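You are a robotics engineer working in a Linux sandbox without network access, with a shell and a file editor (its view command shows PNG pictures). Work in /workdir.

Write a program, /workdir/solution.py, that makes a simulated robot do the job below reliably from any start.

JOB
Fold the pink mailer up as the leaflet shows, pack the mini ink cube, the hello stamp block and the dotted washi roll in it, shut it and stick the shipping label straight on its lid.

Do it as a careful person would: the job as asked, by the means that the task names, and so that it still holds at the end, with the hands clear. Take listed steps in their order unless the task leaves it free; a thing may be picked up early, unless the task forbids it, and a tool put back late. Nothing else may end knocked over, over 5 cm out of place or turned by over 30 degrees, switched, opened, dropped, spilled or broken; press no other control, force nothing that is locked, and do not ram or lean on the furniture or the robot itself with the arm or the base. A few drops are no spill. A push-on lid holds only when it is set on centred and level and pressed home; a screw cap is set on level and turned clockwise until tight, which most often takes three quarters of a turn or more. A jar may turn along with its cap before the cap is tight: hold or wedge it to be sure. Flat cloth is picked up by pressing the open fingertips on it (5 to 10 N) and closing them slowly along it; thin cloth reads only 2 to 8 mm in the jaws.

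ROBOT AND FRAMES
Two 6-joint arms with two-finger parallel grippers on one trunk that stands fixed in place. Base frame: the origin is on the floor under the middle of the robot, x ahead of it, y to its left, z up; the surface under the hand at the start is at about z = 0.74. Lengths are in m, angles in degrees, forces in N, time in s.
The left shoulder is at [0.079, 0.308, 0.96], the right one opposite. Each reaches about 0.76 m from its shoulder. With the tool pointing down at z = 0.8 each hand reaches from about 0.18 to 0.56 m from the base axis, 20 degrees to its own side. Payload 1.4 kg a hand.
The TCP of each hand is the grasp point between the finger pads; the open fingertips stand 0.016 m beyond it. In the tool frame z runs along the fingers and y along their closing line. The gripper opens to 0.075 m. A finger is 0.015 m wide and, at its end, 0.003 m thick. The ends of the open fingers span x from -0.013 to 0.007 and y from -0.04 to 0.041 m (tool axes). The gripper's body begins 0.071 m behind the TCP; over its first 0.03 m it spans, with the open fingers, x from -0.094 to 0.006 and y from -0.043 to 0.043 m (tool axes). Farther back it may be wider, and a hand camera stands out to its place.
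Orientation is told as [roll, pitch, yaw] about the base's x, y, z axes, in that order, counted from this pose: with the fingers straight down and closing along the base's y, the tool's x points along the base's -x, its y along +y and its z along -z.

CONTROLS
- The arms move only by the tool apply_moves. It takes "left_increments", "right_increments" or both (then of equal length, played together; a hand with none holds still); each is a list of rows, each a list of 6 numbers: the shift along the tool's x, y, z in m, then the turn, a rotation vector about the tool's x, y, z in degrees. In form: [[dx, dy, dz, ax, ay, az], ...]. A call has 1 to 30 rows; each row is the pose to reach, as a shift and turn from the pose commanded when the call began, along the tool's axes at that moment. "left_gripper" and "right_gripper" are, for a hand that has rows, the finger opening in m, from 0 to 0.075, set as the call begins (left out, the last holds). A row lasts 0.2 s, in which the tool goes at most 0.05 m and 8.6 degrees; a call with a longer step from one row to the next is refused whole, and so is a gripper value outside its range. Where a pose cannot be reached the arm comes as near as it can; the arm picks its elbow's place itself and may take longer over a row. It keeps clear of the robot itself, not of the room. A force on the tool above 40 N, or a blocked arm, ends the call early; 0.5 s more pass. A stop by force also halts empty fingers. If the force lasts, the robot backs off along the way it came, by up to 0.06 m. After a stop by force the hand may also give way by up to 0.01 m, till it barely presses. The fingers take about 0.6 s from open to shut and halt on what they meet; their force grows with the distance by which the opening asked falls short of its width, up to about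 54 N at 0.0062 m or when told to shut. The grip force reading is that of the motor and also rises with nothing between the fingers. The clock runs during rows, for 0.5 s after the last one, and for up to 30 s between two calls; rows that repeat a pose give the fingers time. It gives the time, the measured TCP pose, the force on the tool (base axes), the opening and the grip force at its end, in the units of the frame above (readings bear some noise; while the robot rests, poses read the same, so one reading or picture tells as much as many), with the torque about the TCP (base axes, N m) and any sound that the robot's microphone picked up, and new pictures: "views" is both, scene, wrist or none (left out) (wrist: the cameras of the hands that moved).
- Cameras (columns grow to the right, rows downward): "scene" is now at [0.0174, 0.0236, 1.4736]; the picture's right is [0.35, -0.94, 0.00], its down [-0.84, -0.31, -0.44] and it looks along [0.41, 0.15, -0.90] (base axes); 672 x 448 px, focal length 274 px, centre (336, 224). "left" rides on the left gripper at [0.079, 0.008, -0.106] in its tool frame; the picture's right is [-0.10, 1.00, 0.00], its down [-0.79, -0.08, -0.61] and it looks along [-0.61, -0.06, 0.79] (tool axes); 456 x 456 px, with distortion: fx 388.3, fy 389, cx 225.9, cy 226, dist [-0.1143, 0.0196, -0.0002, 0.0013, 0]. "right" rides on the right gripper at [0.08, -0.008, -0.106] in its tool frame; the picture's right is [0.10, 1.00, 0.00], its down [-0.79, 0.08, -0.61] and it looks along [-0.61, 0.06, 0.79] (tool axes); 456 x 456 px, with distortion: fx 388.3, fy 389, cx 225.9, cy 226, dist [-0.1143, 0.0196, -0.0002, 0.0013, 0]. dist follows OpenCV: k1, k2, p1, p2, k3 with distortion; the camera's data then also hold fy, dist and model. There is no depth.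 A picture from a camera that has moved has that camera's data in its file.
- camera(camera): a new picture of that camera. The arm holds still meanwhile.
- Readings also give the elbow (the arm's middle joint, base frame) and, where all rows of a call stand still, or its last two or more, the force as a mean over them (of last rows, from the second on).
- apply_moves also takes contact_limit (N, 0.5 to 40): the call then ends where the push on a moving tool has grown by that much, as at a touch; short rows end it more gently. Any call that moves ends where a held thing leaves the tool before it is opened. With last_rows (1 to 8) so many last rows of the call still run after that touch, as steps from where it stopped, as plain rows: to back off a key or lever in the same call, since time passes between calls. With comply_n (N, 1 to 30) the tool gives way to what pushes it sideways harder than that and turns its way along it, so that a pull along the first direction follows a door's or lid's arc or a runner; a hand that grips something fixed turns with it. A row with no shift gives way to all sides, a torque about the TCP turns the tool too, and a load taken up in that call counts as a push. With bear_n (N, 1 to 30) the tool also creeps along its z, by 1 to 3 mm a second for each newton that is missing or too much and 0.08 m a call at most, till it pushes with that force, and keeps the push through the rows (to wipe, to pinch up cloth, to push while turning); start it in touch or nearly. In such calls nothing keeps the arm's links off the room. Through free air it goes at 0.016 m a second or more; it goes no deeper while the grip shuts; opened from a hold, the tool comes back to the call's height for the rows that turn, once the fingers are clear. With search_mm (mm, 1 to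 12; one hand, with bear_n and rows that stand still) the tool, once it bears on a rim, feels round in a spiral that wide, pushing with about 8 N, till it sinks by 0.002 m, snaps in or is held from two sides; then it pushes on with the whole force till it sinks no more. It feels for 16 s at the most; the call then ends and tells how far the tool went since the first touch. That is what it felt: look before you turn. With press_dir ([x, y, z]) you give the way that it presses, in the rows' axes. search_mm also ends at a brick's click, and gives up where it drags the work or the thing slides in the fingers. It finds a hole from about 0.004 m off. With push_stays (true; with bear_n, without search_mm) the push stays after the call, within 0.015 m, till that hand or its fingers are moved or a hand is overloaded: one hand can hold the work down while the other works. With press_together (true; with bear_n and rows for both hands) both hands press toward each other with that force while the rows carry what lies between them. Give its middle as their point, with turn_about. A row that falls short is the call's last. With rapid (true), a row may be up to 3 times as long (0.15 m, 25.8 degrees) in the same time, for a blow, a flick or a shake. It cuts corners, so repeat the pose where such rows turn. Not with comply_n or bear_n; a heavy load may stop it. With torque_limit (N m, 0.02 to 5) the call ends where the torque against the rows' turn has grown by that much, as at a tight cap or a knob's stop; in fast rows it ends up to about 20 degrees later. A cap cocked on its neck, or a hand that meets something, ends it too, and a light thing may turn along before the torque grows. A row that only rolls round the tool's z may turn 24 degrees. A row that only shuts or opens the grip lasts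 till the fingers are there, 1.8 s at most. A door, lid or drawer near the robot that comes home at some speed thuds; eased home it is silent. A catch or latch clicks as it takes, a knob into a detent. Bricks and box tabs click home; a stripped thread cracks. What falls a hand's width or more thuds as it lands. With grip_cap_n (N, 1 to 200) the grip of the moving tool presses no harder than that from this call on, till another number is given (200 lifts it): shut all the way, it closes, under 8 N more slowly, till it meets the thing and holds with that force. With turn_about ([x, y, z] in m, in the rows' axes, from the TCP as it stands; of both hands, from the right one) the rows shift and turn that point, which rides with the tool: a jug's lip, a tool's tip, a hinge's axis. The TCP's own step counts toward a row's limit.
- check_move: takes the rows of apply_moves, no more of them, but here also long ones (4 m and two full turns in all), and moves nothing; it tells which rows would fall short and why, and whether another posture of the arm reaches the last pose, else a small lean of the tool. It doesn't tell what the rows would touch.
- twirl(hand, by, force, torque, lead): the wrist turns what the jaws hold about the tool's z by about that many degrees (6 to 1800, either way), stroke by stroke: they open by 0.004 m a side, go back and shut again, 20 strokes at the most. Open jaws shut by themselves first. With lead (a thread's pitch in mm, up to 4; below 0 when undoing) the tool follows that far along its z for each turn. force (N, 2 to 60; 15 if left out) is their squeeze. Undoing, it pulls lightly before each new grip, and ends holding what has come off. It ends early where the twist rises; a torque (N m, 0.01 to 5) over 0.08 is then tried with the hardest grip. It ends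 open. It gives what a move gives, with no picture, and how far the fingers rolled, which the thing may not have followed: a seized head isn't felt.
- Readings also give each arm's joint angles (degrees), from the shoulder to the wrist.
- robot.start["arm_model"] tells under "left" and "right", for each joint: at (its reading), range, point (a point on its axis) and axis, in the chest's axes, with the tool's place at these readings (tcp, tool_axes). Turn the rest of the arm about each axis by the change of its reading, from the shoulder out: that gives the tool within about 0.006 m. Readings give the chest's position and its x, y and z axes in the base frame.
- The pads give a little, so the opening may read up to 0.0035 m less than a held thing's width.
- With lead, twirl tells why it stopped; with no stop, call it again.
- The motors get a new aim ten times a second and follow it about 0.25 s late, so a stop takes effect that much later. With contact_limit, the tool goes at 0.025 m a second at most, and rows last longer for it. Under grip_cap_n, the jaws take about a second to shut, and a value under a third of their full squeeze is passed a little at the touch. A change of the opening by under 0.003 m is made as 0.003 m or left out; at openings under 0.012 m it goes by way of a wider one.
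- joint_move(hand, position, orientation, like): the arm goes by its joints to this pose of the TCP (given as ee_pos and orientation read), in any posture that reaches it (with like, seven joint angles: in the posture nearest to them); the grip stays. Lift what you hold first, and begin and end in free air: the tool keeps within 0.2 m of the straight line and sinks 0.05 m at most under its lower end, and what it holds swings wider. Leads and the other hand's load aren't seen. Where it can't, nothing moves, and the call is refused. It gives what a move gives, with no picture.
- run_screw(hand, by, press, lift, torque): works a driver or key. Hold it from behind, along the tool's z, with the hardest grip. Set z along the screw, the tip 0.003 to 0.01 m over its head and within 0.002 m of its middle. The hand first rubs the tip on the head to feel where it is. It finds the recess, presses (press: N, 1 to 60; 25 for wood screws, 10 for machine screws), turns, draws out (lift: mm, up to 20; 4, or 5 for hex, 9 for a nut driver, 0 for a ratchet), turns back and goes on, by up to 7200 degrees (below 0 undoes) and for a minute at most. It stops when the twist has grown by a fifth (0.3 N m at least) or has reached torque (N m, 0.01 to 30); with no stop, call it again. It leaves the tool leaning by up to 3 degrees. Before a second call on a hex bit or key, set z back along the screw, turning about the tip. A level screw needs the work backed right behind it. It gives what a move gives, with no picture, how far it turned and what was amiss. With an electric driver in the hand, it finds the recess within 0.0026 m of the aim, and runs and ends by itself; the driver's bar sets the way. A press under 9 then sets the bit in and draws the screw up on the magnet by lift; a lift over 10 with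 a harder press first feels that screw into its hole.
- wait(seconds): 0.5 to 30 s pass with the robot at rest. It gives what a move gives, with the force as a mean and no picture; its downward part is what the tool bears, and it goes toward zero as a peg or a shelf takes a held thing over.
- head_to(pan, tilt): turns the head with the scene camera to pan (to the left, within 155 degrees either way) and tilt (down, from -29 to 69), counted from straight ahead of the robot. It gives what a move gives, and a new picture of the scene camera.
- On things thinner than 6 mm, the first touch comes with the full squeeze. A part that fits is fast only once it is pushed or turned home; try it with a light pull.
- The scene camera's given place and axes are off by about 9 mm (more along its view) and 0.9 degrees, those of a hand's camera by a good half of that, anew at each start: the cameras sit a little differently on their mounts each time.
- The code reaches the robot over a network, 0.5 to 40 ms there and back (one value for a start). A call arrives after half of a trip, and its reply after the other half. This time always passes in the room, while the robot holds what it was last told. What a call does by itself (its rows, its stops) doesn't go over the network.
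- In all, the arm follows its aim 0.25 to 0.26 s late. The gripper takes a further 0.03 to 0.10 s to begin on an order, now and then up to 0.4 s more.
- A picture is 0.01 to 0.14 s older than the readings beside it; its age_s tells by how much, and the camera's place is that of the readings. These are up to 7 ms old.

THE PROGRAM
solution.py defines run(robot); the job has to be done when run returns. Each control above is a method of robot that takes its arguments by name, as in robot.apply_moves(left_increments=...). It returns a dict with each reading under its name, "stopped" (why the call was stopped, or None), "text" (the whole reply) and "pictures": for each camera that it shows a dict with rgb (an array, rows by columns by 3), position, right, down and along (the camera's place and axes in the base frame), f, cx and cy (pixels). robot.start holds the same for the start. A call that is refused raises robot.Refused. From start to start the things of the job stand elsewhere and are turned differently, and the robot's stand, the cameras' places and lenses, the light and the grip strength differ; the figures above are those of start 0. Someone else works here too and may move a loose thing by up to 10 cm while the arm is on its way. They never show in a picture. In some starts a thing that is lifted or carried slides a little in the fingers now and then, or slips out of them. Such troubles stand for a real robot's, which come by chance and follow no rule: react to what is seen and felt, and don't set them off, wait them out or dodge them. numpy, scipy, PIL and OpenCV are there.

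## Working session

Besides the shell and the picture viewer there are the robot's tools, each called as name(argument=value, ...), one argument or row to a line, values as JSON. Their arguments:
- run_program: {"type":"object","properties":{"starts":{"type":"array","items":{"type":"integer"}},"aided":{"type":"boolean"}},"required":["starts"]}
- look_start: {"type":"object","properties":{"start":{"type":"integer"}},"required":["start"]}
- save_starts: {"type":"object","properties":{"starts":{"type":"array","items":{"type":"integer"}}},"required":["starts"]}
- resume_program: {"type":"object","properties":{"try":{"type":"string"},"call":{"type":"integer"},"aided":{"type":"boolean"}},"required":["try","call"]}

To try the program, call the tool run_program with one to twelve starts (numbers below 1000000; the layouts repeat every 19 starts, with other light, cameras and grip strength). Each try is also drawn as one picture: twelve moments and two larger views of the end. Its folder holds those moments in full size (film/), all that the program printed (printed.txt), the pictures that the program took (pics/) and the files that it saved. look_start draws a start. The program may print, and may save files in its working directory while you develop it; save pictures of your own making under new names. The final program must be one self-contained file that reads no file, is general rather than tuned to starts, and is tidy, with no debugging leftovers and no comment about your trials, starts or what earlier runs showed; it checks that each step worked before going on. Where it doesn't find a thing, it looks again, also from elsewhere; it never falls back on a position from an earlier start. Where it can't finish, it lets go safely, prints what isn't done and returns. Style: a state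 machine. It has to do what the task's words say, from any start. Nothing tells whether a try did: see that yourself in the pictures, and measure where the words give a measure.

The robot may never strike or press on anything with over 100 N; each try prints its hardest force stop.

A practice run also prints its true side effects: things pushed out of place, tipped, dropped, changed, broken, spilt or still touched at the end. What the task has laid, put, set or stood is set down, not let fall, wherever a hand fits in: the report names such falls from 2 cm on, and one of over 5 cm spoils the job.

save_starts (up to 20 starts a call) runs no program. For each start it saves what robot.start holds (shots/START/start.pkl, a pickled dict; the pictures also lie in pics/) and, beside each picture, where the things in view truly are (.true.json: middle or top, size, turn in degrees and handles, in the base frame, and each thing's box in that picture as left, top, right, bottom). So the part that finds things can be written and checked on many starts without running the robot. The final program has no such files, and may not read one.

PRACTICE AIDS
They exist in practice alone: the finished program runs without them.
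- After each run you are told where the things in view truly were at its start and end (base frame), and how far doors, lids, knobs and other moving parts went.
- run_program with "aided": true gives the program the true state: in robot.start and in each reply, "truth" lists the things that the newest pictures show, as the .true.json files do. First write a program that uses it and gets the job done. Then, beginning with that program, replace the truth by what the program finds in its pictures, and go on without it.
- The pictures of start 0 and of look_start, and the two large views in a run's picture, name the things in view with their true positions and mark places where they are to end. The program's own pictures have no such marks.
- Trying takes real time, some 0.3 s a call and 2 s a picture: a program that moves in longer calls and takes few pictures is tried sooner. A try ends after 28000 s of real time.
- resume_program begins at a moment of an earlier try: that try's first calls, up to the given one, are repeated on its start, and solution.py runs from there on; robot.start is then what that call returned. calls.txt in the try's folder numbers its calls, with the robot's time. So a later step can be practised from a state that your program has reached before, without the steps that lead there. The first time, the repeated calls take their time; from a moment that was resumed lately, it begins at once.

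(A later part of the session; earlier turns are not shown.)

```bash
cd /workdir && cat src/50_motion.py src/55_hand.py
```

```text
# ---------------------------------------------------------------------------------------------
# Moving the arms

JOINT_DRAG = vec(0.28, 0.68, 0.54, 0.36, 0.48, 0.38)  # degrees by which friction holds a joint back
JOINT_GIVE = np.degrees(1 / vec(80, 80, 80, 10, 10, 10))  # degrees per N m
ROW_TIME = 0.2


def in_steps(paths, shift, twist):
    """Splits the legs of equally long paths alike, so that no step is longer than given."""
    steps = {hand: [] for hand in paths}
    for leg in range(len(next(iter(paths.values()))) - 1):
        spans = np.array([apart(poses[leg], poses[leg + 1]) for poses in paths.values()])
        count = max(1, int(np.ceil((spans / (shift, twist)).max() - 0.05)))
        for hand, poses in paths.items():
            steps[hand] += [blend(poses[leg], poses[leg + 1], (k + 1) / count) for k in range(count)]
    return steps


def shortfall(reply):
    for length, angle in re.findall(r"short by ([\d.]+) m and ([\d.]+) degrees", reply["text"]):
        if float(length) > 0.008 or float(angle) > 6:
            return "out of reach"
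    return None


class Arm:
    """What one arm has been told."""

    def __init__(self, hand, reply):
        self.hand = hand
        self.goal = read_joints(reply, hand)
        self.command = read_pose(reply, hand)
        self.heading = np.zeros(6)
        self.trim = np.zeros(6)
        self.push = np.zeros(3)
        self.in_step = False

    def levers(self):
        chain = Chain(self.hand, self.goal)
        return chain.levers(chain.pose[:3, 3]) / 1000

    def give(self):
        """How far the joints are told to go beyond the goal for the sake of the push."""
        return self.levers() @ self.push * (JOINT_GIVE + JOINT_FLEX)


class Body:
    """Moves the fingertips along true paths, allowing for the arms' errors, friction and give."""

    def __init__(self, robot, tracker):
        self.robot, self.tracker, self.reply = robot, tracker, robot.start
        self.arms = {hand: Arm(hand, self.reply) for hand in HANDS}
        self.sounds = []

    # -- readings

    def note(self, reply):
        self.reply = reply
        self.sounds += [str(value) for key, value in reply.items() if "sound" in key or "heard" in key]

    def chain(self, hand, q):
        return true_chain(hand, q, self.tracker.errors(hand), self.arms[hand].heading[0])

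    def torques(self, hand):
        arm = self.arms[hand]
        return (arm.goal + arm.give() - read_joints(self.reply, hand)) / JOINT_GIVE

    def force(self, hand):
        """What the fingertips exert, told from how far the soft joints are held back."""
        levers = self.arms[hand].levers()
        return np.linalg.solve(levers.T * JOINT_GIVE @ levers, levers.T * JOINT_GIVE @ self.torques(hand))

    def joints(self, hand):
        return read_joints(self.reply, hand) - JOINT_FLEX * self.torques(hand)

    def pose(self, hand):
        """Where the hand is."""
        return self.chain(hand, self.joints(hand)).pose

    def goal(self, hand):
        """Where the hand was last sent."""
        return true_chain(hand, self.arms[hand].goal, self.tracker.errors(hand)).pose

    def gap(self, hand):
        return 1000 * self.reply[hand + "_finger_gap"]

    def view(self, name):
        picture = self.robot.camera(camera=name)["pictures"][name]
        view = View(name, picture, {hand: self.joints(hand) for hand in HANDS},
                    {hand: self.arms[hand].heading[0] for hand in HANDS}, {hand: self.gap(hand) for hand in HANDS})
        self.tracker.aim(view)
        return view

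    def joints_for(self, hand, pose):
        """The joint readings at which the hand truly has a pose, and their room to the limits."""
        asked, errors = pose, self.tracker.errors(hand)
        for _ in range(3):
            q, room = solve_arm(hand, asked)
            asked = Chain(hand, q).pose @ inverse(true_chain(hand, q, errors).pose) @ pose
        return solve_arm(hand, asked)

    # -- commands

    def command_for(self, hand, q, push):
        """The pose to ask for, so that the joints come to q and the fingertips exert push."""
        arm = self.arms[hand]
        heading = np.clip(arm.heading + (q - arm.goal) / 0.06, -1, 1)
        arm.trim *= (1 - np.abs(heading - arm.heading) / 2) * np.exp(-np.abs(q - arm.goal) / 3)
        arm.goal, arm.heading, arm.push = q, heading, push
        lead = JOINT_DRAG * heading + arm.trim + arm.give()
        lead[0] += JOINT_PLAY[0] * heading[0]
        return Chain(hand, q + lead).pose

    def send(self, commands, grips=None, **options):
        """Plays lists of commanded poses, one a row. Card that slides in the fingers only interrupts them."""
        to_tcp = frame(-TIP_BEYOND_TCP * EZ)
        slips = 0
        while len(next(iter(commands.values()))):
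            commands = in_steps({hand: [self.arms[hand].command] + poses for hand, poses in commands.items()}, 46, 8)
            arguments = dict(options)
            for hand, poses in commands.items():
                back = inverse(self.arms[hand].command @ to_tcp)
                steps = [back @ pose @ to_tcp for pose in poses[:30]]
                arguments[hand + "_increments"] = [[*(step[:3, 3] / 1000).tolist(), *rotvec_of(step[:3, :3]).tolist()]
                                                   for step in steps]
                if hand in (grips or {}):
                    arguments[hand + "_gripper"] = float(np.clip(grips[hand], 0, OPEN)) / 1000
            try:
                self.note(self.robot.apply_moves(**arguments))
                problem = self.reply["stopped"] or shortfall(self.reply)
            except self.robot.Refused as refusal:
                problem = str(refusal)
            if problem and "left the tool" in problem and slips < 6:
                slips += 1
                done = int(re.search(r"row (\d+)", problem + " row 1").group(1)) - 1
                for hand, arm in self.arms.items():
                    commands.setdefault(hand, [arm.command] * len(poses))
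                    arm.command = read_pose(self.reply, hand)
            elif problem:
                for hand in HANDS if self.reply["stopped"] else commands:
                    self.arms[hand] = Arm(hand, self.reply)
                raise Trouble(f"a move was cut short ({problem})")
            else:
                done = 30
                for hand, poses in commands.items():
                    self.arms[hand].command = poses[:30][-1]
            commands = {hand: poses[done:] for hand, poses in commands.items()}

    def play(self, joint_paths, pushes=None, grips=None, **options):
        """Plays joint paths together; a hand's push changes evenly to its new value."""
        count = max(len(path) for path in joint_paths.values())
        commands = {}
        for hand, path in joint_paths.items():
            path = list(path) + [path[-1]] * (count - len(path))
            push = np.asarray((pushes or {}).get(hand, np.zeros(3)), float)
            if push.ndim == 1:
                old = self.arms[hand].push
                push = [old + (push - old) * min(1.0, (k + 1) / min(count, 2)) for k in range(count)]
            commands[hand] = [self.command_for(hand, q, push[min(k, len(push) - 1)]) for k, q in enumerate(path)]
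        self.send(commands, grips, **options)

    def follow(self, paths, speed=60.0, pushes=None, grips=None, **options):
        """Leads the hands straight through their lists of poses, in step with each other."""
        legs = max(len(path) for path in paths.values())
        stops = {hand: [self.goal(hand)] + list(path) + [path[-1]] * (legs - len(path)) for hand, path in paths.items()}
        joint_paths = {hand: [] for hand in paths}
        for hand, poses in in_steps(stops, speed * ROW_TIME, min(6.0, speed / 8)).items():
            for pose in poses:
                q, room = self.joints_for(hand, pose)
                if room < 1:
                    raise Trouble(f"the {hand} hand cannot reach {pose[:3, 3].round()}")
                joint_paths[hand].append(q)
        self.play(joint_paths, pushes, grips, **options)

    def move(self, hand, *poses, speed=60.0, push=(0, 0, 0), gap=None, **options):
        self.follow({hand: poses}, speed, {hand: push}, None if gap is None else {hand: gap}, **options)

    def grip(self, hand, gap, **options):
        """Sets the fingers' opening and waits for them."""
        self.send({hand: [self.arms[hand].command] * 2}, {hand: gap}, **options)

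    def settle(self, *hands, within=0.7, tries=3):
        """Trims the command until the free hands are where they were sent."""
        for _ in range(tries):
            astray = [hand for hand in hands if apart(self.pose(hand), self.goal(hand))[0] > within]
            for hand in astray:
                arm = self.arms[hand]
                miss = arm.goal - read_joints(self.reply, hand)
                miss[0] += JOINT_PLAY[0] * arm.heading[0]
                turned_back = (miss * arm.heading < 0) & (np.abs(miss) > 0.08)
                arm.trim = np.where(turned_back, 0, arm.trim + miss)
                arm.heading = np.where(turned_back, np.sign(miss), arm.heading)
            if astray:
                self.play({hand: [self.arms[hand].goal] for hand in astray})

    def get_in_step(self, hand):
        """Makes the commanded pose known again by naming it outright. Needs free air."""
        pose = read_pose(self.reply, hand)
        position = (place(pose, -TIP_BEYOND_TCP * EZ) + MAT_HEIGHT * EZ) / 1000
        try:
            self.note(self.robot.joint_move(hand=hand, position=position.tolist(), like=self.reply[hand + "_joint angles"],
                                            orientation=list(self.reply[hand + "_orientation"])))
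        except self.robot.Refused:
            return
        self.arms[hand] = Arm(hand, self.reply)
        self.arms[hand].command, self.arms[hand].in_step = pose, True

    def swing(self, targets, grips=None, speed=130.0):
        """Takes free hands to poses by turning their joints evenly."""
        ends, count = {}, 1
        for hand, pose in targets.items():
            if not self.arms[hand].in_step:
                self.get_in_step(hand)
            ends[hand], room = self.joints_for(hand, pose)
            if room < 1:
                raise Trouble(f"the {hand} hand cannot reach {pose[:3, 3].round()}")
            poses = [Chain(hand, q).pose for q in np.linspace(self.arms[hand].goal, ends[hand], 9)]
            spans = np.array([apart(a, b) for a, b in zip(poses, poses[1:])])
            count = max(count, int(np.ceil(8 * (spans / (speed * ROW_TIME, 6.5)).max())))
        shares = np.r_[np.arange(1, count), count - 0.4, count - 0.1, count] / count
        self.play({hand: self.arms[hand].goal + np.outer(shares, q - self.arms[hand].goal) for hand, q in ends.items()},
                  grips=grips)


# ---------------------------------------------------------------------------------------------
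# Keeping clear of the room

FEEDER = ((-16, 106), (-60, 60), (0, 74))  # in the label's frame
LEAFLET_FOOT, LEAFLET_SLOPE = 235.0, 0.535  # it leans back behind the mat
PARKED = {hand: stance((270, 450 * SIDE[hand], 200), 180) for hand in HANDS}


class Room:
    """Where things are, and whether an arm can go among them."""

    def __init__(self, body):
        self.body, self.tracker = body, body.tracker
        self.mat = None
        self.load = None  # the hand that holds an item, and the item
        self.label = Thing("shipping label", "white", (75, 50, 75), 180)
        self.items = [Item("washi roll", "purple", (41, 41, 17), 15, (25, 6), 45),
                      Item("ink cube", "teal", (42, 42, 18), 90, (-20, 28), 26),
                      Item("stamp block", "tan", (52, 34, 19), 180, (-15, -33), 28)]
        self.fixed = skin([lattice(*BASE_PLATE)], 20)

    def furnish(self):
        """Takes note of the leaflet and whatever else stands behind the mat, and of the label's feeder."""
        lumps = [lattice(*BASE_PLATE), place(self.mat, lattice((280, 282), (-520, 520), (0, 110))),
                 place(self.mat, [(LEAFLET_FOOT + LEAFLET_SLOPE * (z + 9) + x, y, z)
                                  for x, y, z in lattice((0, 2), (-215, 215), (0, 258))])]
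        if self.label.pose is not None:
            lumps.append(place(self.label.pose, lattice(*FEEDER)))
        self.fixed = skin(lumps, 16)

    def obstacles(self, hand, but=None):
        """Points on everything except one thing and the hand's own arm."""
        other = OTHER[hand]
        arm = arm_lumps(other, self.body.chain(other, self.body.joints(other)), self.body.gap(other))
        things = [thing.points() for thing in (*self.items, self.label) if thing.pose is not None and thing is not but]
        return np.vstack([self.fixed, card_points(self.tracker.panels()), skin(arm[:-3], 20), *things])

    def room_at(self, hand, joints, gap, points, enough=-np.inf):
        """The least clearance over a list of joint angles; the search ends once it is not enough."""
        least = np.inf
        for q in joints:
            least = min(least, clearance(hand, self.body.chain(hand, q), gap, points))
            if least < enough:
                break
        return least

    def allows(self, hand, poses, gap, points, margin=5.0):
        """Whether the hand reaches the poses and keeps a margin from the points there."""
        if min(solve_arm(hand, pose)[1] for pose in poses) < 0:
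            return False
        joints, spare = zip(*(self.body.joints_for(hand, pose) for pose in poses))
        return min(spare) > 4 and self.room_at(hand, joints, gap, points, margin) >= margin

    def travel(self, hand, pose, gap):
        """Takes a free hand to a pose by the first of several ways that keeps clear of everything."""
        start, points = self.body.goal(hand), self.obstacles(hand)
        ways = [[start, pose]]
        for rise, aside in ((20, 0), (60, 0), (20, 60), (60, 60), (110, 0), (110, 70), (40, 140), (110, 140), (180, 70)):
            shifts = [vec(0, aside * SIDE[hand], max(start[2, 3], pose[2, 3]) + rise - end[2, 3]) for end in (start, pose)]
            first, last = shifted(start, shifts[0]), shifted(pose, shifts[1])
            ways += [[start, last, pose], [start, first, pose], [start, first, last, pose]]
        ways += [[start, shifted(start, 50 * EZ), PARKED[hand], shifted(pose, vec(0, aside * SIDE[hand], 70)), pose]
                 for aside in (0, 70)]
        ends = [self.body.joints_for(hand, end)[0] for end in (start, pose)]
        wanted, best, chosen = min(14.0, self.room_at(hand, ends, gap, points)) - 2, -np.inf, None
        for way in ways:
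            joints, spare = zip(*(self.body.joints_for(hand, stop) for stop in way))
            if min(spare[1:]) >= 1 and best < wanted:
                path = np.vstack([np.linspace(a, b, int(np.abs((a - b) * (2, 2, 2, 1, 1, 0.7)).max() / 4) + 3)[1:]
                                  for a, b in zip(joints, joints[1:])])
                room = self.room_at(hand, path, gap, points, best)
                if room > best:
                    best, chosen = room, way
        require(best > min(wanted, 4) - 3, f"the {hand} hand finds no free way")
        for stop in chosen[1:]:
            self.body.swing({hand: stop}, {hand: gap})

    def vantage(self, hand, target, camera_side, lean, towards, distance):
        """Brings a hand's camera to look at a point, if there is room for that. Returns the picture or None."""
        rotation = stance(target, SIDE[hand] * camera_side, (lean, SIDE[hand] * towards))
        pose = rotation @ frame(-place(CAMERA_MOUNT[hand], distance * EZ))
        if not self.allows(hand, [pose], OPEN, self.obstacles(hand), 24):
            return None
        self.travel(hand, pose, OPEN)
        return self.body.view(hand)

    def sees(self, thing, view):
        if view is None or not thing.find(view, self.tracker.robot_mask(view), self.mat):
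            return False
        if PANELS["floor"].covers(place(inverse(self.tracker.box), [thing.pose[:3, 3]]))[0]:
            thing.find(view, self.tracker.robot_mask(view), self.mat, CARD)
        return True

    def search(self, thing):
        """Finds a thing with the scene camera, or else by looking over the mat with the hands' cameras."""
        view = self.body.view("scene")
        if self.sees(thing, view):
            return
        for hand in HANDS:
            self.travel(hand, PARKED[hand], OPEN)
        view = self.body.view("scene")
        if self.sees(thing, view):
            return
        spots = place(self.mat, lattice((-130, 10, 150), (-320, -160, 0, 160, 320), [thing.height]))
        hidden = view.read(cv2.blur(1 - view.tinted("green") - view.tinted("pink"), (45, 45)), spots)
        for spot in spots[np.argsort(-hidden)]:
            hand = "left" if spot[1] > 0 else "right"
            home = SIDE[hand] * atan2(*(SHOULDER[hand] - spot)[1::-1])
            views = (self.vantage(hand, spot, home + side, -18, home + side, 270) for side in (0, -90, 60))
            if self.sees(thing, next((view for view in views if view), None)):
                return
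        raise Trouble(f"the {thing.name} is nowhere to be seen")

    def look(self, hands=HANDS, bent=None):
        """Fits the mailer to new pictures. bent gives the likely angles of the creases that were just worked."""
        tracker = self.tracker
        views = [self.body.view(name) for name in (*hands, "scene")]
        tracker.loosen(4, 2.5)
        for crease, angle in (bent or {}).items():
            tracker.expect(crease, angle, 6)
        known = tracker.state.copy(), tracker.cover.copy()
        for lost in (False, True):
            if lost:
                tracker.state, tracker.cover = known
                tracker.aim(views[-1])
                tracker.find_box(views[-1], plan_of(tracker.box), 130, 180 if tracker.angles["lid"] < 45 else 60)
            for crease in bent or {}:
                tracker.find_angle(views, crease)
            if lost or tracker.misfit(views[-1]) < 0.08:
                tracker.update(views)
                if tracker.agreement() > 0.6:
                    return views
        raise Trouble("the mailer does not look as expected")


class Hand:
    """A hand at work on the mailer. Poses and pushes are told in the mailer's frame as for the left hand;
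    the right hand mirrors them."""

    def __init__(self, name, room):
        self.name, self.room, self.body, self.tracker = name, room, room.body, room.tracker
        self.mirror = np.diag([1.0, SIDE[name], 1.0, 1.0])
        self.holds = None

    def axes(self):
        return (self.tracker.box @ self.mirror)[:3, :3]

    def world(self, pose):
        return self.tracker.box @ self.mirror @ pose @ self.mirror

    def local(self, pose):
        return self.mirror @ inverse(self.tracker.box) @ pose @ self.mirror

    def here(self):
        return self.local(self.body.goal(self.name))

    def actual(self):
        return self.local(self.body.pose(self.name))

    def gap(self):
        return self.body.gap(self.name)

    def angle(self, crease):
        return self.tracker.angles[f"{self.name} {crease}"]

    def travel(self, pose, gap=0):
        self.let_go()
        self.room.travel(self.name, self.world(pose), gap)

    def approach(self, pose, gap=0):
        """Goes to a pose near the mailer and looks from there; follows if the mailer has been moved."""
        for _ in range(3):
            self.travel(pose, gap)
            self.room.look([self.name])
            if apart(self.here(), pose)[0] < 8:
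                return
        raise Trouble("the mailer does not stay in its place")

    def go(self, *poses, push=(0, 0, 0), **options):
        self.body.move(self.name, *map(self.world, poses), push=np.array(push, float) @ self.axes().T, **options)

    def by(self, *shift, **options):
        self.go(shifted(self.here(), vec(*shift)), **options)

    def stroke(self, poses, pushes, speed=60.0, **options):
        """Goes through poses, each with its own push."""
        last, was = self.here(), self.body.arms[self.name].push @ self.axes()
        rows, forces = [], []
        for pose, push in zip(poses, np.array(pushes, float)):
            steps = in_steps({self.name: [last, pose]}, speed * ROW_TIME, 6)[self.name]
            rows += steps
            forces += list(np.linspace(was, push, len(steps) + 1)[1:])
            last, was = pose, push
        self.go(*rows, push=forces, speed=1.5 * speed, **options)

    def settle(self):
        self.body.settle(self.name)

    def pinch(self, force):
        self.body.grip(self.name, 0, grip_cap_n=force)

    def dwell(self, seconds):
        self.body.note(self.body.robot.wait(seconds=seconds))

    def let_go(self):
        """Ends a hold and lifts the hand off."""
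        if self.holds:
            pinching, self.holds = self.holds == "pinch", None
            self.go(self.here())
            if pinching:
                self.go(self.here(), gap=30, grip_cap_n=200)
            self.by(0, 0, 45 if pinching else 20)
            self.body.arms[self.name].in_step = False

    def stand_by(self):
        """Waits beside the mailer, with the camera on it."""
        self.travel(stance((0, 225, 125), 90, (20, 90)), OPEN)
```

```bash
cd /workdir && cat src/10_geometry.py src/20_mailer.py; cat dev/harness.py
```

```text
"""Folds a card mailer, packs three things in it, shuts it and labels it."""
import functools
import itertools
import re

import cv2
import numpy as np
from scipy.ndimage import map_coordinates
from scipy.spatial import ConvexHull
from scipy.spatial.transform import Rotation

# Lengths are in mm and angles in degrees. The world frame is the base frame with z = 0 on the mat.
MAT_HEIGHT = 749.0
HANDS = ("left", "right")
SIDE = {"left": 1, "right": -1}
OTHER = {"left": "right", "right": "left"}
EX, EY, EZ = np.eye(3)
DOWN = np.diag([-1.0, 1.0, -1.0])
TIP_BEYOND_TCP = 16.0
OPEN = 75.0


class Trouble(Exception):
    """A step did not work."""


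def require(condition, complaint):
    if not condition:
        raise Trouble(complaint)


def vec(*values):
    return np.array(values, float)


def norm(v):
    return np.linalg.norm(v, axis=-1)


def unit(v):
    v = np.asarray(v, float)
    return v / np.maximum(norm(v), 1e-9)[..., None]


def cross(a, b):
    return vec(a[1] * b[2] - a[2] * b[1], a[2] * b[0] - a[0] * b[2], a[0] * b[1] - a[1] * b[0])


def sin(angle):
    return np.sin(np.radians(angle))


def cos(angle):
    return np.cos(np.radians(angle))


def atan2(y, x):
    return np.degrees(np.arctan2(y, x))


def wrap(angle, period=360.0):
    return (angle + period / 2) % period - period / 2


def turn(rotvec):
    """Rotation matrix of a rotation vector."""
    return cv2.Rodrigues(np.radians(np.asarray(rotvec, float)))[0]


def rotvec_of(rotation):
    return Rotation.from_matrix(rotation).as_rotvec(degrees=True)


def frame(origin=(0, 0, 0), rotation=np.eye(3)):
    pose = np.eye(4)
    pose[:3, :3], pose[:3, 3] = rotation, origin
    return pose


def inverse(pose):
    return frame(-pose[:3, :3].T @ pose[:3, 3], pose[:3, :3].T)


def about(point, rotvec):
    """The motion that turns about an axis through a point."""
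    rotation = turn(rotvec)
    return frame(point - rotation @ point, rotation)


def place(pose, points):
    return np.asarray(points, float) @ pose[:3, :3].T + pose[:3, 3]


def shifted(pose, shift):
    return frame(shift) @ pose


def blend(a, b, share):
    rotation = a[:3, :3] @ turn(share * rotvec_of(a[:3, :3].T @ b[:3, :3]))
    return frame(a[:3, 3] + share * (b[:3, 3] - a[:3, 3]), rotation)


def apart(a, b):
    """Distance and angle between two poses."""
    cosine = (np.sum(a[:3, :3] * b[:3, :3]) - 1) / 2
    return norm(a[:3, 3] - b[:3, 3]), np.degrees(np.arccos(np.clip(cosine, -1, 1)))


def lying(x, y, yaw, z=0.0):
    return frame((x, y, z), turn(yaw * EZ))


def plan_of(pose):
    """x, y and yaw of a level pose."""
    return vec(pose[0, 3], pose[1, 3], atan2(pose[1, 0], pose[0, 0]))


def lattice(*axes):
    return np.stack(np.meshgrid(*axes, indexing="ij"), axis=-1).reshape(-1, len(axes)).astype(float)


def between(value, *rows):
    """Interpolates in a table whose first column is the argument."""
    table = np.array(rows, float)
    return [np.interp(value, table[:, 0], column) for column in table.T[1:]]


def stance(point, camera_side, *leans, at=(0, 0, 0)):
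    """A hand pose with the tool's point `at` on a point: fingers down and camera to a compass side,
    then the wrist leant by each (angle, compass side) in turn."""
    rotation = turn((camera_side + 180) * EZ) @ DOWN
    for lean, towards in leans:
        rotation = turn(lean * vec(-sin(towards), cos(towards), 0)) @ rotation
    return frame(point, rotation) @ frame(-vec(*at))


def to_world(position):
    return 1000 * np.asarray(position, float) - MAT_HEIGHT * EZ


# ---------------------------------------------------------------------------------------------
# Kinematics. A hand's pose has the tool's axes and its origin midway between the fingers' ends.

SHOULDER = {hand: vec(60, 300 * SIDE[hand], 960 - MAT_HEIGHT) for hand in HANDS}
JOINT_RANGE = np.array([[-148, 173], [-88, 118], [2, 175], [-88, 88], [2, 178], [-118, 118]], float)
LINKS = vec(20, 264, np.hypot(245, 60), 74, 0)
FOREARM_BEND = atan2(60, 245)
WRIST_TO_TIP = vec(44, 0, 166.3 + TIP_BEYOND_TCP)
LINK_MASS = (1.47, 0.98, 0.47, 0.4, 0.8)
JOINT_FLEX = vec(0.04, 0.04, 0.05, 0.4, 0.4, 0.4)  # degrees per N m
JOINT_PLAY = vec(0.16, 0, 0, 0.08, 0.09, 0)


class Chain:
    """An arm at given joint angles: the joints' points and axes and the hand's pose."""

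    def __init__(self, hand, q, links=LINKS, mount=np.eye(4)):
        sense = -SIDE[hand]
        out = vec(cos(q[0]), sense * sin(q[0]), 0)
        across = vec(-out[1], out[0], 0)
        pitch = q[1] + q[2] + q[3]
        slopes = vec(90, q[1], q[1] + q[2] - FOREARM_BEND, pitch, pitch + 90)
        ways = np.outer(sin(slopes), out) + np.outer(cos(slopes), EZ)
        steps = ways[:4] * links[:4, None]
        steps[0] += links[4] * across
        points = SHOULDER[hand] + np.cumsum([np.zeros(3), *steps, np.zeros(3)], axis=0)
        z = ways[3] * sin(q[4]) + sense * across * cos(q[4])
        x = ways[4] * cos(q[5]) + sense * cross(z, ways[4]) * sin(q[5])
        rotation = np.array([x, cross(z, x), z]).T
        self.points = place(mount, points)
        self.axes = np.array([sense * EZ, across, across, across, sense * ways[4], sense * z]) @ mount[:3, :3].T
        self.ways = np.array([*ways[:4], across]) @ mount[:3, :3].T
        self.pose = mount @ frame(points[5] + rotation @ WRIST_TO_TIP, rotation)

    def levers(self, point):
        """Motion of a point of the hand in mm per radian of each joint."""
        return np.cross(self.axes, point - self.points)

    def gravity(self):
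        """Torque of the arm's weight on each joint in N m."""
        p, z = self.points, self.pose[:3, 2]
        centres = np.array([(p[1] + p[2]) / 2, (p[2] + p[3]) / 2, 0.2 * p[3] + 0.8 * p[4], p[4] + 5 * z, p[4] + 80 * z])
        torque = np.zeros(6)
        for joint in range(1, 6):
            moment = np.dot(LINK_MASS[joint - 1:], centres[joint - 1:] - p[joint])
            torque[joint] = cross(moment, -0.00981 * EZ) @ self.axes[joint]
        return torque


def solve_arm(hand, pose):
    """Joint angles of the nominal arm for a pose, and how far they stay inside its limits."""
    sense = -SIDE[hand]
    x, z = pose[:3, 0], pose[:3, 2]
    wrist = pose[:3, 3] - pose[:3, :3] @ WRIST_TO_TIP - SHOULDER[hand]
    swing = atan2(wrist[1], wrist[0])
    out = vec(cos(swing), sin(swing), 0)
    sideways = np.degrees(np.arcsin(np.clip(z[1] * out[0] - z[0] * out[1], -1, 1)))
    pitch = atan2(z @ out, z[2]) % 360
    reach, rise = wrist @ out - LINKS[0] - LINKS[3] * sin(pitch), wrist[2] - LINKS[3] * cos(pitch)
    upper, fore, span = LINKS[1], LINKS[2], np.hypot(reach, rise)
    bend = np.degrees(np.arccos(np.clip((span ** 2 - upper ** 2 - fore ** 2) / (2 * upper * fore), -1, 1)))
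    lift = atan2(reach, rise) - atan2(fore * sin(bend), upper + fore * cos(bend))
    unrolled = out * cos(pitch) - EZ * sin(pitch)
    roll = atan2(cross(unrolled, x) @ z, unrolled @ x)
    elbow = bend + FOREARM_BEND
    q = vec(sense * swing, lift, elbow, pitch - lift - elbow, 90 - sense * sideways, sense * roll)
    return q, min((q - JOINT_RANGE[:, 0]).min(), (JOINT_RANGE[:, 1] - q).min(), upper + fore - span)


def read_pose(reply, hand):
    rotation = Rotation.from_euler("xyz", reply[hand + "_orientation"], degrees=True).as_matrix() @ DOWN
    return frame(to_world(reply[hand + "_ee_pos"]) + TIP_BEYOND_TCP * rotation[:, 2], rotation)


def read_joints(reply, hand):
    """Joint angles, refined by the position reading, which has finer steps than they have."""
    q = (np.delete(reply[hand + "_joint angles"], 2) * 3 + solve_arm(hand, read_pose(reply, hand))[0]) / 4
    chain = Chain(hand, q)
    tcp = place(chain.pose, -TIP_BEYOND_TCP * EZ)
    levers = np.radians(chain.levers(tcp))
    miss = to_world(reply[hand + "_ee_pos"]) - tcp
    return q + levers @ np.linalg.solve(levers.T @ levers + np.eye(3), miss)


def true_chain(hand, q, errors, swing=0.0):
    """The real arm at read joint angles; swing is the way (-1 to 1) the first joint last went."""
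    load = Chain(hand, q).gravity()
    play = np.tanh(20 * load)
    play[0] = -swing
    mount = frame(errors[0:3]) @ about(SHOULDER[hand], errors[3:6])
    return Chain(hand, q + errors[6:12] + JOINT_FLEX * load + JOINT_PLAY * play, LINKS + errors[12:17], mount)


# ---------------------------------------------------------------------------------------------
# The mailer. Its frame lies on the mat under the middle of its floor, x towards the lid, y left.

CARD = 2.7
HALF_DEPTH, HALF_WIDTH, WALL = 51.5, 83.2, 53.1
EAR_HINGE, TOP_HINGE, INNER_HINGE, INNER_END = 80.0, 136.3, 143.2, 194.1
LID_HINGE, FLAP_HINGE, FLAP_END, WING_HINGE = 104.6, 204.2, 251.0, 71.9


class Panel:
    """A stiff part of the blank: its outline as it lies flat and the crease that it hangs on."""

    def __init__(self, parent, pivot, axis, outline, holes=()):
        self.parent = parent
        self.pivot, self.axis = vec(*pivot, CARD / 2), vec(*axis, 0)
        self.outline = np.array(outline, float)
        self.holes = [np.array(hole, float) for hole in holes]

    def covers(self, points):
        a, b = self.outline, np.roll(self.outline, -1, axis=0)
        x, y = points[:, :1], points[:, 1:2]
        meets = a[:, 0] + (y - a[:, 1]) * (b[:, 0] - a[:, 0]) / (b[:, 1] - a[:, 1] + 1e-12)
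        return (((a[:, 1] > y) != (b[:, 1] > y)) & (x < meets)).sum(axis=1) % 2 == 1

    def rim(self, step=3.0):
        """Points along the panel's edges, each with the edge's outward normal."""
        rows = []
        for index, loop in enumerate([self.outline] + self.holes):
            outward = np.sign(cv2.contourArea(loop.astype(np.float32), oriented=True)) * (-1 if index else 1)
            for a, b in zip(loop, np.roll(loop, -1, axis=0)):
                length, way = norm(b - a), unit(b - a)
                count = int((length - 2) / step)
                for k in range(count):
                    point = a + way * (1.5 + (k + 0.5) / count * (length - 3))
                    rows.append([*point, outward * way[1], -outward * way[0]])
        return np.array(rows)

    def face(self, step=9.0):
        """Points spread over the panel."""
        low, high = self.outline.min(axis=0), self.outline.max(axis=0)
        points = lattice(*(np.linspace(a + 1, b - 1, int((b - a) / step) + 2) for a, b in zip(low, high)))
        points = points[self.covers(points)]
        return np.c_[points, np.full(len(points), CARD / 2)]


def make_panels():
    def both_halves(half):
        return half + [(x, -y) for x, y in half[::-1] if y]

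    d, w = HALF_DEPTH, HALF_WIDTH
    slot = np.array([(-10.5, 75.4), (10.5, 75.4), (10.5, 79.8), (-10.5, 79.8)])
    ear = np.array([(54.6, 80), (54.5, 122.5), (58.5, 127.1), (86.5, 127.1), (101, 102), (102.3, 80)])
    wing = np.array([(107.3, 71.9), (108.9, 80.1), (113.7, 89.2), (123.2, 99), (135.1, 107.6), (149.3, 115.8),
                     (182.4, 115.8), (197.7, 71.9)])
    outer = np.array([(-52.6, w), (-53, TOP_HINGE), (53, TOP_HINGE), (52.6, w)])
    top = np.array([(-48.7, TOP_HINGE), (-48.7, INNER_HINGE), (48.7, INNER_HINGE), (48.7, TOP_HINGE)])
    inner = np.array([(-48.7, INNER_HINGE), (-45.8, INNER_END), (-9.5, INNER_END), (-8, 197.3), (8, 197.3),
                      (9.5, INNER_END), (45.8, INNER_END), (48.7, INNER_HINGE)])
    front = [(-93.3, 0), (-94.5, 5.2), (-98.8, 9.5), (-104.3, 10.8), (-104.3, 80), (-d, 80)]
    flap = [(FLAP_HINGE, 67.4), (229.6, 67.5), (237.6, 65.6), (244.7, 60.8), (249.2, 53.9), (FLAP_END, 45.8)]
    panels = {
        "floor": Panel(None, (0, 0), (0, 0), both_halves([(-d, w), (d, w)]), [slot, slot * (1, -1)]),
        "front": Panel("floor", (-d, 0), (0, 1), both_halves(front)),
        "back": Panel("floor", (d, 0), (0, -1), both_halves([(d, 80), (LID_HINGE, 80)])),
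        "lid": Panel("back", (LID_HINGE, 0), (0, -1), both_halves([(LID_HINGE, 71.9), (FLAP_HINGE, 71.9)])),
        "flap": Panel("lid", (FLAP_HINGE, 0), (0, -1), both_halves(flap)),
    }
    for side, s in SIDE.items():
        panels[side + " outer"] = Panel("floor", (0, s * w), (s, 0), outer * (1, s))
        panels[side + " top"] = Panel(side + " outer", (0, s * TOP_HINGE), (s, 0), top * (1, s))
        panels[side + " inner"] = Panel(side + " top", (0, s * INNER_HINGE), (s, 0), inner * (1, s))
        panels[side + " front ear"] = Panel("front", (0, s * EAR_HINGE), (s, 0), ear * (-1, s))
        panels[side + " back ear"] = Panel("back", (0, s * EAR_HINGE), (s, 0), ear * (1, s))
        panels[side + " wing"] = Panel("lid", (0, s * WING_HINGE), (s, 0), wing * (1, s))
    return panels


PANELS = make_panels()
CREASES = list(PANELS)[1:]
RIMS = {name: panel.rim() for name, panel in PANELS.items()}
FACES = {name: panel.face() for name, panel in PANELS.items()}


def lineage(name):
    """The creases between the floor and a panel."""
    return [] if name == "floor" else lineage(PANELS[name].parent) + [name]


def folded(base, angles):
    """For each panel, the motion from the flat blank's frame to where the panel is."""
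    poses = {"floor": base}
    for name in CREASES:
        panel = PANELS[name]
        poses[name] = poses[panel.parent] @ about(panel.pivot, panel.axis * angles.get(name, 0.0))
    return poses


def card_points(poses, names=PANELS):
    return np.vstack([place(poses[name], FACES[name]) for name in names])


def on(panel, point, **angles):
    """Where a point of the flat blank is in the mailer's frame when creases are bent as named."""
    return place(folded(np.eye(4), {name.replace("_", " "): angle for name, angle in angles.items()})[panel], point)


def first_hit(poses, eye, points, skip=None):
    """Where the sight lines to the points first meet card, as a share of their length."""
    nearest = np.full(len(points), np.inf)
    for name, pose in poses.items():
        if name != skip:
            back = inverse(pose)
            start, ends = place(back, eye), place(back, points)
            share = (CARD / 2 - start[2]) / (ends[:, 2] - start[2] + 1e-9)
            hit = (share > 0) & PANELS[name].covers(start[:2] + share[:, None] * (ends - start)[:, :2])
            nearest[hit] = np.minimum(nearest[hit], share[hit])
    return nearest



# ================= practice harness (not part of the final program) =================
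import pickle, base64, zlib, time, traceback, copy, sys
np.set_printoptions(precision=1, suppress=True, linewidth=200)
SHORT={'front wall':'front','back wall':'back','lid':'lid','tuck flap':'flap'}
for _s in HANDS: SHORT.update({_s+' outer wall':_s+' outer',_s+' wall top':_s+' top',_s+' inner wall':_s+' inner',_s+' front ear':_s+' front ear',_s+' back ear':_s+' back ear',_s+' lid wing':_s+' wing'})
def abbr(n): return n if ' ' not in n else ''.join(w[0] for w in n.split())
LOGF=[]
def log(*a):
    if not LOGF: LOGF.append(open('log.txt','w'))
    print(*a,file=LOGF[0],flush=True)
def plain(o):
    if isinstance(o,dict): return {k:plain(v) for k,v in o.items()}
    if isinstance(o,(list,tuple)): return type(o)(plain(v) for v in o)
    if type(o).__name__ in globals() and hasattr(o,'__dict__'): return {'__cls__':type(o).__name__,**{k:plain(v) for k,v in o.__dict__.items() if k not in('robot','edges','reply','views') and not(k=='tracker' and isinstance(o,Body))}}
    return o
def unplain(o):
    if isinstance(o,dict):
        d={k:unplain(v) for k,v in o.items() if k!='__cls__'}
        if '__cls__' not in o: return d
        x=object.__new__(globals()[o['__cls__']]); x.__dict__.update(d); return x
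    if isinstance(o,(list,tuple)): return type(o)(unplain(v) for v in o)
    return o
class Spy:
    def __init__(s,robot,n=0): s._r=robot; s.n=n; s.start=robot.start; s.Refused=robot.Refused; s.truth=robot.start.get('truth'); s.t=0
    def __getattr__(s,name):
        def call(**kw):
            s.n+=1; o=getattr(s._r,name)(**kw); s.truth=o.get('truth'); s.t=o.get('time',s.t)
            odd={k:v for k,v in o.items() if not any(w in k for w in('left_','right_','joints allow','chest','head pan','text','time','pictures','truth','taken')) and v}
            if odd: log('  call',s.n,name,odd)
            return o
        return call
G={}
def truth_now():
    T={t['name']:t for t in G['spy'].truth or []}
    S={SHORT[n[12:]]:t for n,t in T.items() if n[12:] in SHORT}; A={n:t['now'] for n,t in S.items()}; m=T.get('pink mailer')
    if m and not m['tilt']:
        Bi=inverse(frame(vec(*m['centre'])*1e3,turn((m['yaw']+90)*EZ)))
        for n,t in S.items():
            par=PANELS[n].parent
            if par not in A and par!='floor' and PANELS[par].parent=='floor':
                p=place(Bi,vec(*t['pivot'])*1e3)-PANELS[par].pivot*(1,1,0); A[par]=round(atan2(p[2],p@unit(PANELS[par].pivot*(1,1,0))))
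    return T,A
def overlay(tr,view,edges=None):
    im=view.rgb[...,::-1].copy(); k=1
    if view.name=='scene':
        k=3; c=view.project(tr.box[:3,3]+[30,0,20]).astype(int); o=np.clip(c-76,0,[672-152,448-152]); im=cv2.resize(im[o[1]:o[1]+152,o[0]:o[0]+152],None,fx=3,fy=3,interpolation=cv2.INTER_CUBIC)
    else: o=np.zeros(2)
    f=lambda p:tuple(np.round(((p-o+.5)*k-.5)*8).astype(int).clip(-30000,30000).tolist())
    poses=tr.panels(); eye=view.pose[:3,3]; hid=tr.robot_mask(view)
    for n,P in poses.items():
        pts=place(P,np.c_[RIMS[n][:,:2],np.full(len(RIMS[n]),CARD/2)]); px=view.project(pts); ok=view.inside(px)&(first_hit(poses,eye,pts,n)>.99)&(sample(hid,px,0)==0)
        for p in px[ok]: cv2.circle(im,f(p),5,(255,60,0),-1,cv2.LINE_AA,3)
    if edges is not None:
        for p,m in zip(edges.target,edges.miss): cv2.circle(im,f(p),6,(0,255,255) if abs(m)<1.5 else (0,0,255),-1,cv2.LINE_AA,3)
    return im if view.name=='scene' else im[::-1,::-1].copy()
_update=Tracker.update
def spy_update(self,views,*a,**k):
    pre=copy.deepcopy(plain(self)); r=_update(self,views,*a,**k)
    if 'spy' not in G: return r
    n=G['spy'].n; T,A=truth_now(); sd=np.sqrt(np.diag(self.cover))
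    pickle.dump(dict(tr=pre,post=plain(self),views=plain(views),a=a,k=k,truth=G['spy'].truth),open(f'u{n:04d}.pkl','wb'))
    for e in self.edges: cv2.imwrite(f'o{n:04d}{e.view.name[0]}.jpg',overlay(self,e.view,e),[1,88])
    m=T.get('pink mailer')
    log(f'[{n}] look',''.join(v.name[0] for v in views),'box',self.state[BOX_AT+np.array([0,1,5])],tb(m),'agr %.2f '%self.agreement()+'/'.join(str(len(e.miss)) for e in self.edges),
        ' '.join(f"{abbr(c)}={v:.0f}"+(f"~{s:.0f}" if s>1.5 else '')+(f"({A[c]:.0f})" if c in A else '') for (c,v),s in zip(self.angles.items(),sd[CREASE_AT:]) if abs(v)>.5 or abs(A.get(c,0))>.5))
    return r
Tracker.update=spy_update
def dump_job(job):
    r=job.room
    return dict(tr=plain(job.tracker),arms=plain(job.body.arms),sounds=job.body.sounds,mat=r.mat,poses=[t.pose for t in(r.label,*r.items)],holds={n:h.holds for n,h in job.hands.items()},worker=job.worker.name,
        load=r.load and (r.load[0],r.items.index(r.load[1])),rest={k:v for k,v in job.__dict__.items() if isinstance(v,(str,int,float,tuple,list,set,np.ndarray,type(None)))})
def load_job(job,d):
    r=job.room; job.tracker.__dict__.update(unplain(d['tr']).__dict__); job.body.arms=unplain(d['arms']); job.body.sounds=d['sounds']; r.mat=d['mat']
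    for t,p in zip((r.label,*r.items),d['poses']): t.pose=p
    for n,h in job.hands.items(): h.holds=d['holds'][n]
    job.worker,job.helper=job.hands[d['worker']],job.hands[OTHER[d['worker']]]; r.load=d['load'] and (d['load'][0],r.items[d['load'][1]]); job.__dict__.update(d['rest'])
    if r.mat is not None: r.furnish()
def checkpoint(job,name):
    n=G['spy'].n; pickle.dump((n,dump_job(job)),open(f'c{n:04d}.pkl','wb')); log(f'== {n} {name} t={G["spy"].t}')
def restore(robot):
    if RESUME is None: G['spy']=Spy(robot); G['job']=Job(G['spy']); return G['job']
    n,d=pickle.loads(zlib.decompress(base64.b85decode(RESUME))); G['spy']=Spy(robot,n)
    if 'left_ee_pos' not in robot.start: G['spy'].start=G['spy'].wait(seconds=.5)
    G['job']=job=Job(G['spy']); load_job(job,d); return job
def where(skip=('go','move','follow','swing','by','stroke','play','send','spy_send','where','step','run','main','grip','st','spy_update','<genexpr>','<lambda>')):
    f=sys._getframe(); out=[]
    while f:
        if f.f_globals is globals() and f.f_code.co_name not in skip: out.append(f.f_code.co_name)
        f=f.f_back
    return '/'.join(out[:2][::-1])
LAST={}
def st(job,tag='',hands=HANDS,every=False):
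    b=job.body; B=inverse(job.tracker.box); T,A=truth_now(); m=T.get('pink mailer')
    now={abbr(c):f'{A[c]:.0f}' for c in CREASES if c in A}; now['']=tb(m)
    for k,n in THINGS.items():
        if n in T: now[k]='%.0f,%.0f,%.0f,%.0f'%(*to_world(T[n]['centre']),wrap(T[n]['yaw']))+(f' t{T[n]["tilt"]}' if T[n]['tilt'] else '')
    ch={k:v for k,v in now.items() if v and (every or LAST.get(k,'0')!=v) and v!='-0'}; LAST.update(now)
    log(re.sub(r'(?<=[\[ ]) +|\.(?=[ \]])','',f'[{G["spy"].n}] {tag} '+' '.join(f"{h[0]}{(B@b.pose(h))[:3,3].round()} e{B[:3,:3]@(b.pose(h)-b.goal(h))[:3,3]} F{(B[:3,:3]@b.force(h)).round()} g{b.gap(h):.1f}" for h in hands)),' '.join(f'{k}:{v}' for k,v in ch.items()))
THINGS={'teal':'mini ink cube','tan':'hello stamp block','purple':'dotted washi roll','white':'shipping label'}
_send=Body.send
def spy_send(self,commands,*a,**k):
    hands=list(commands)
    try: return _send(self,commands,*a,**k)
    finally:
        if 'spy' in G:
            st(G['job'],where(),hands)
            for h in hands: a_=self.arms[h]; pickle.dump((G['spy'].n,where(),h,plain(a_),read_joints(self.reply,h),self.reply[h+'_wrist_force']),open('moves.pkl','ab'))
Body.send=spy_send
_find=Thing.find
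def spy_find(self,view,*a,**k):
    ok=_find(self,view,*a,**k)
    if 'spy' in G:
        n=G['spy'].n; t=truth_now()[0].get(THINGS[self.tint]); pickle.dump(dict(view=plain(view),a=a,thing=self.tint),open(f'f{n:04d}{self.tint}.pkl','wb'))
        log(f'[{n}] find {self.tint} {view.name[0]}',plan_of(self.pose) if ok else 'NOT FOUND',t and (to_world(t['centre']),t['yaw'],t['tilt']))
    return ok
Thing.find=spy_find
def ang(n): return truth_now()[1].get(n,np.nan)
def tb(m): return '' if not m else 'T%.0f,%.0f,%.0f'%(m['centre'][0]*1e3,m['centre'][1]*1e3,wrap(m['yaw']+90))+(' z%.0f t%s'%(m['centre'][2]*1e3-750,m['tilt']) if m['tilt'] or m['centre'][2]>.7505 else '')
def main(robot):
    job=restore(robot); bad=0
    while job.state and job.state not in UNTIL and bad<MAXFAIL:
        checkpoint(job,f'{job.state} {job.worker.name} f{job.failures}'); job.step(); bad+=job.failures>0
    checkpoint(job,f'END {job.state}'); job.body.view('scene'); st(job,'end',[],True)
_print=print
def print(*a,**k):
    if 'spy' in G and not k: log('!!',*a)
    _print(*a,**k)
def run(robot):
    try: main(robot)
    except Exception as e: log('!!',traceback.format_exc()[-700:])
```

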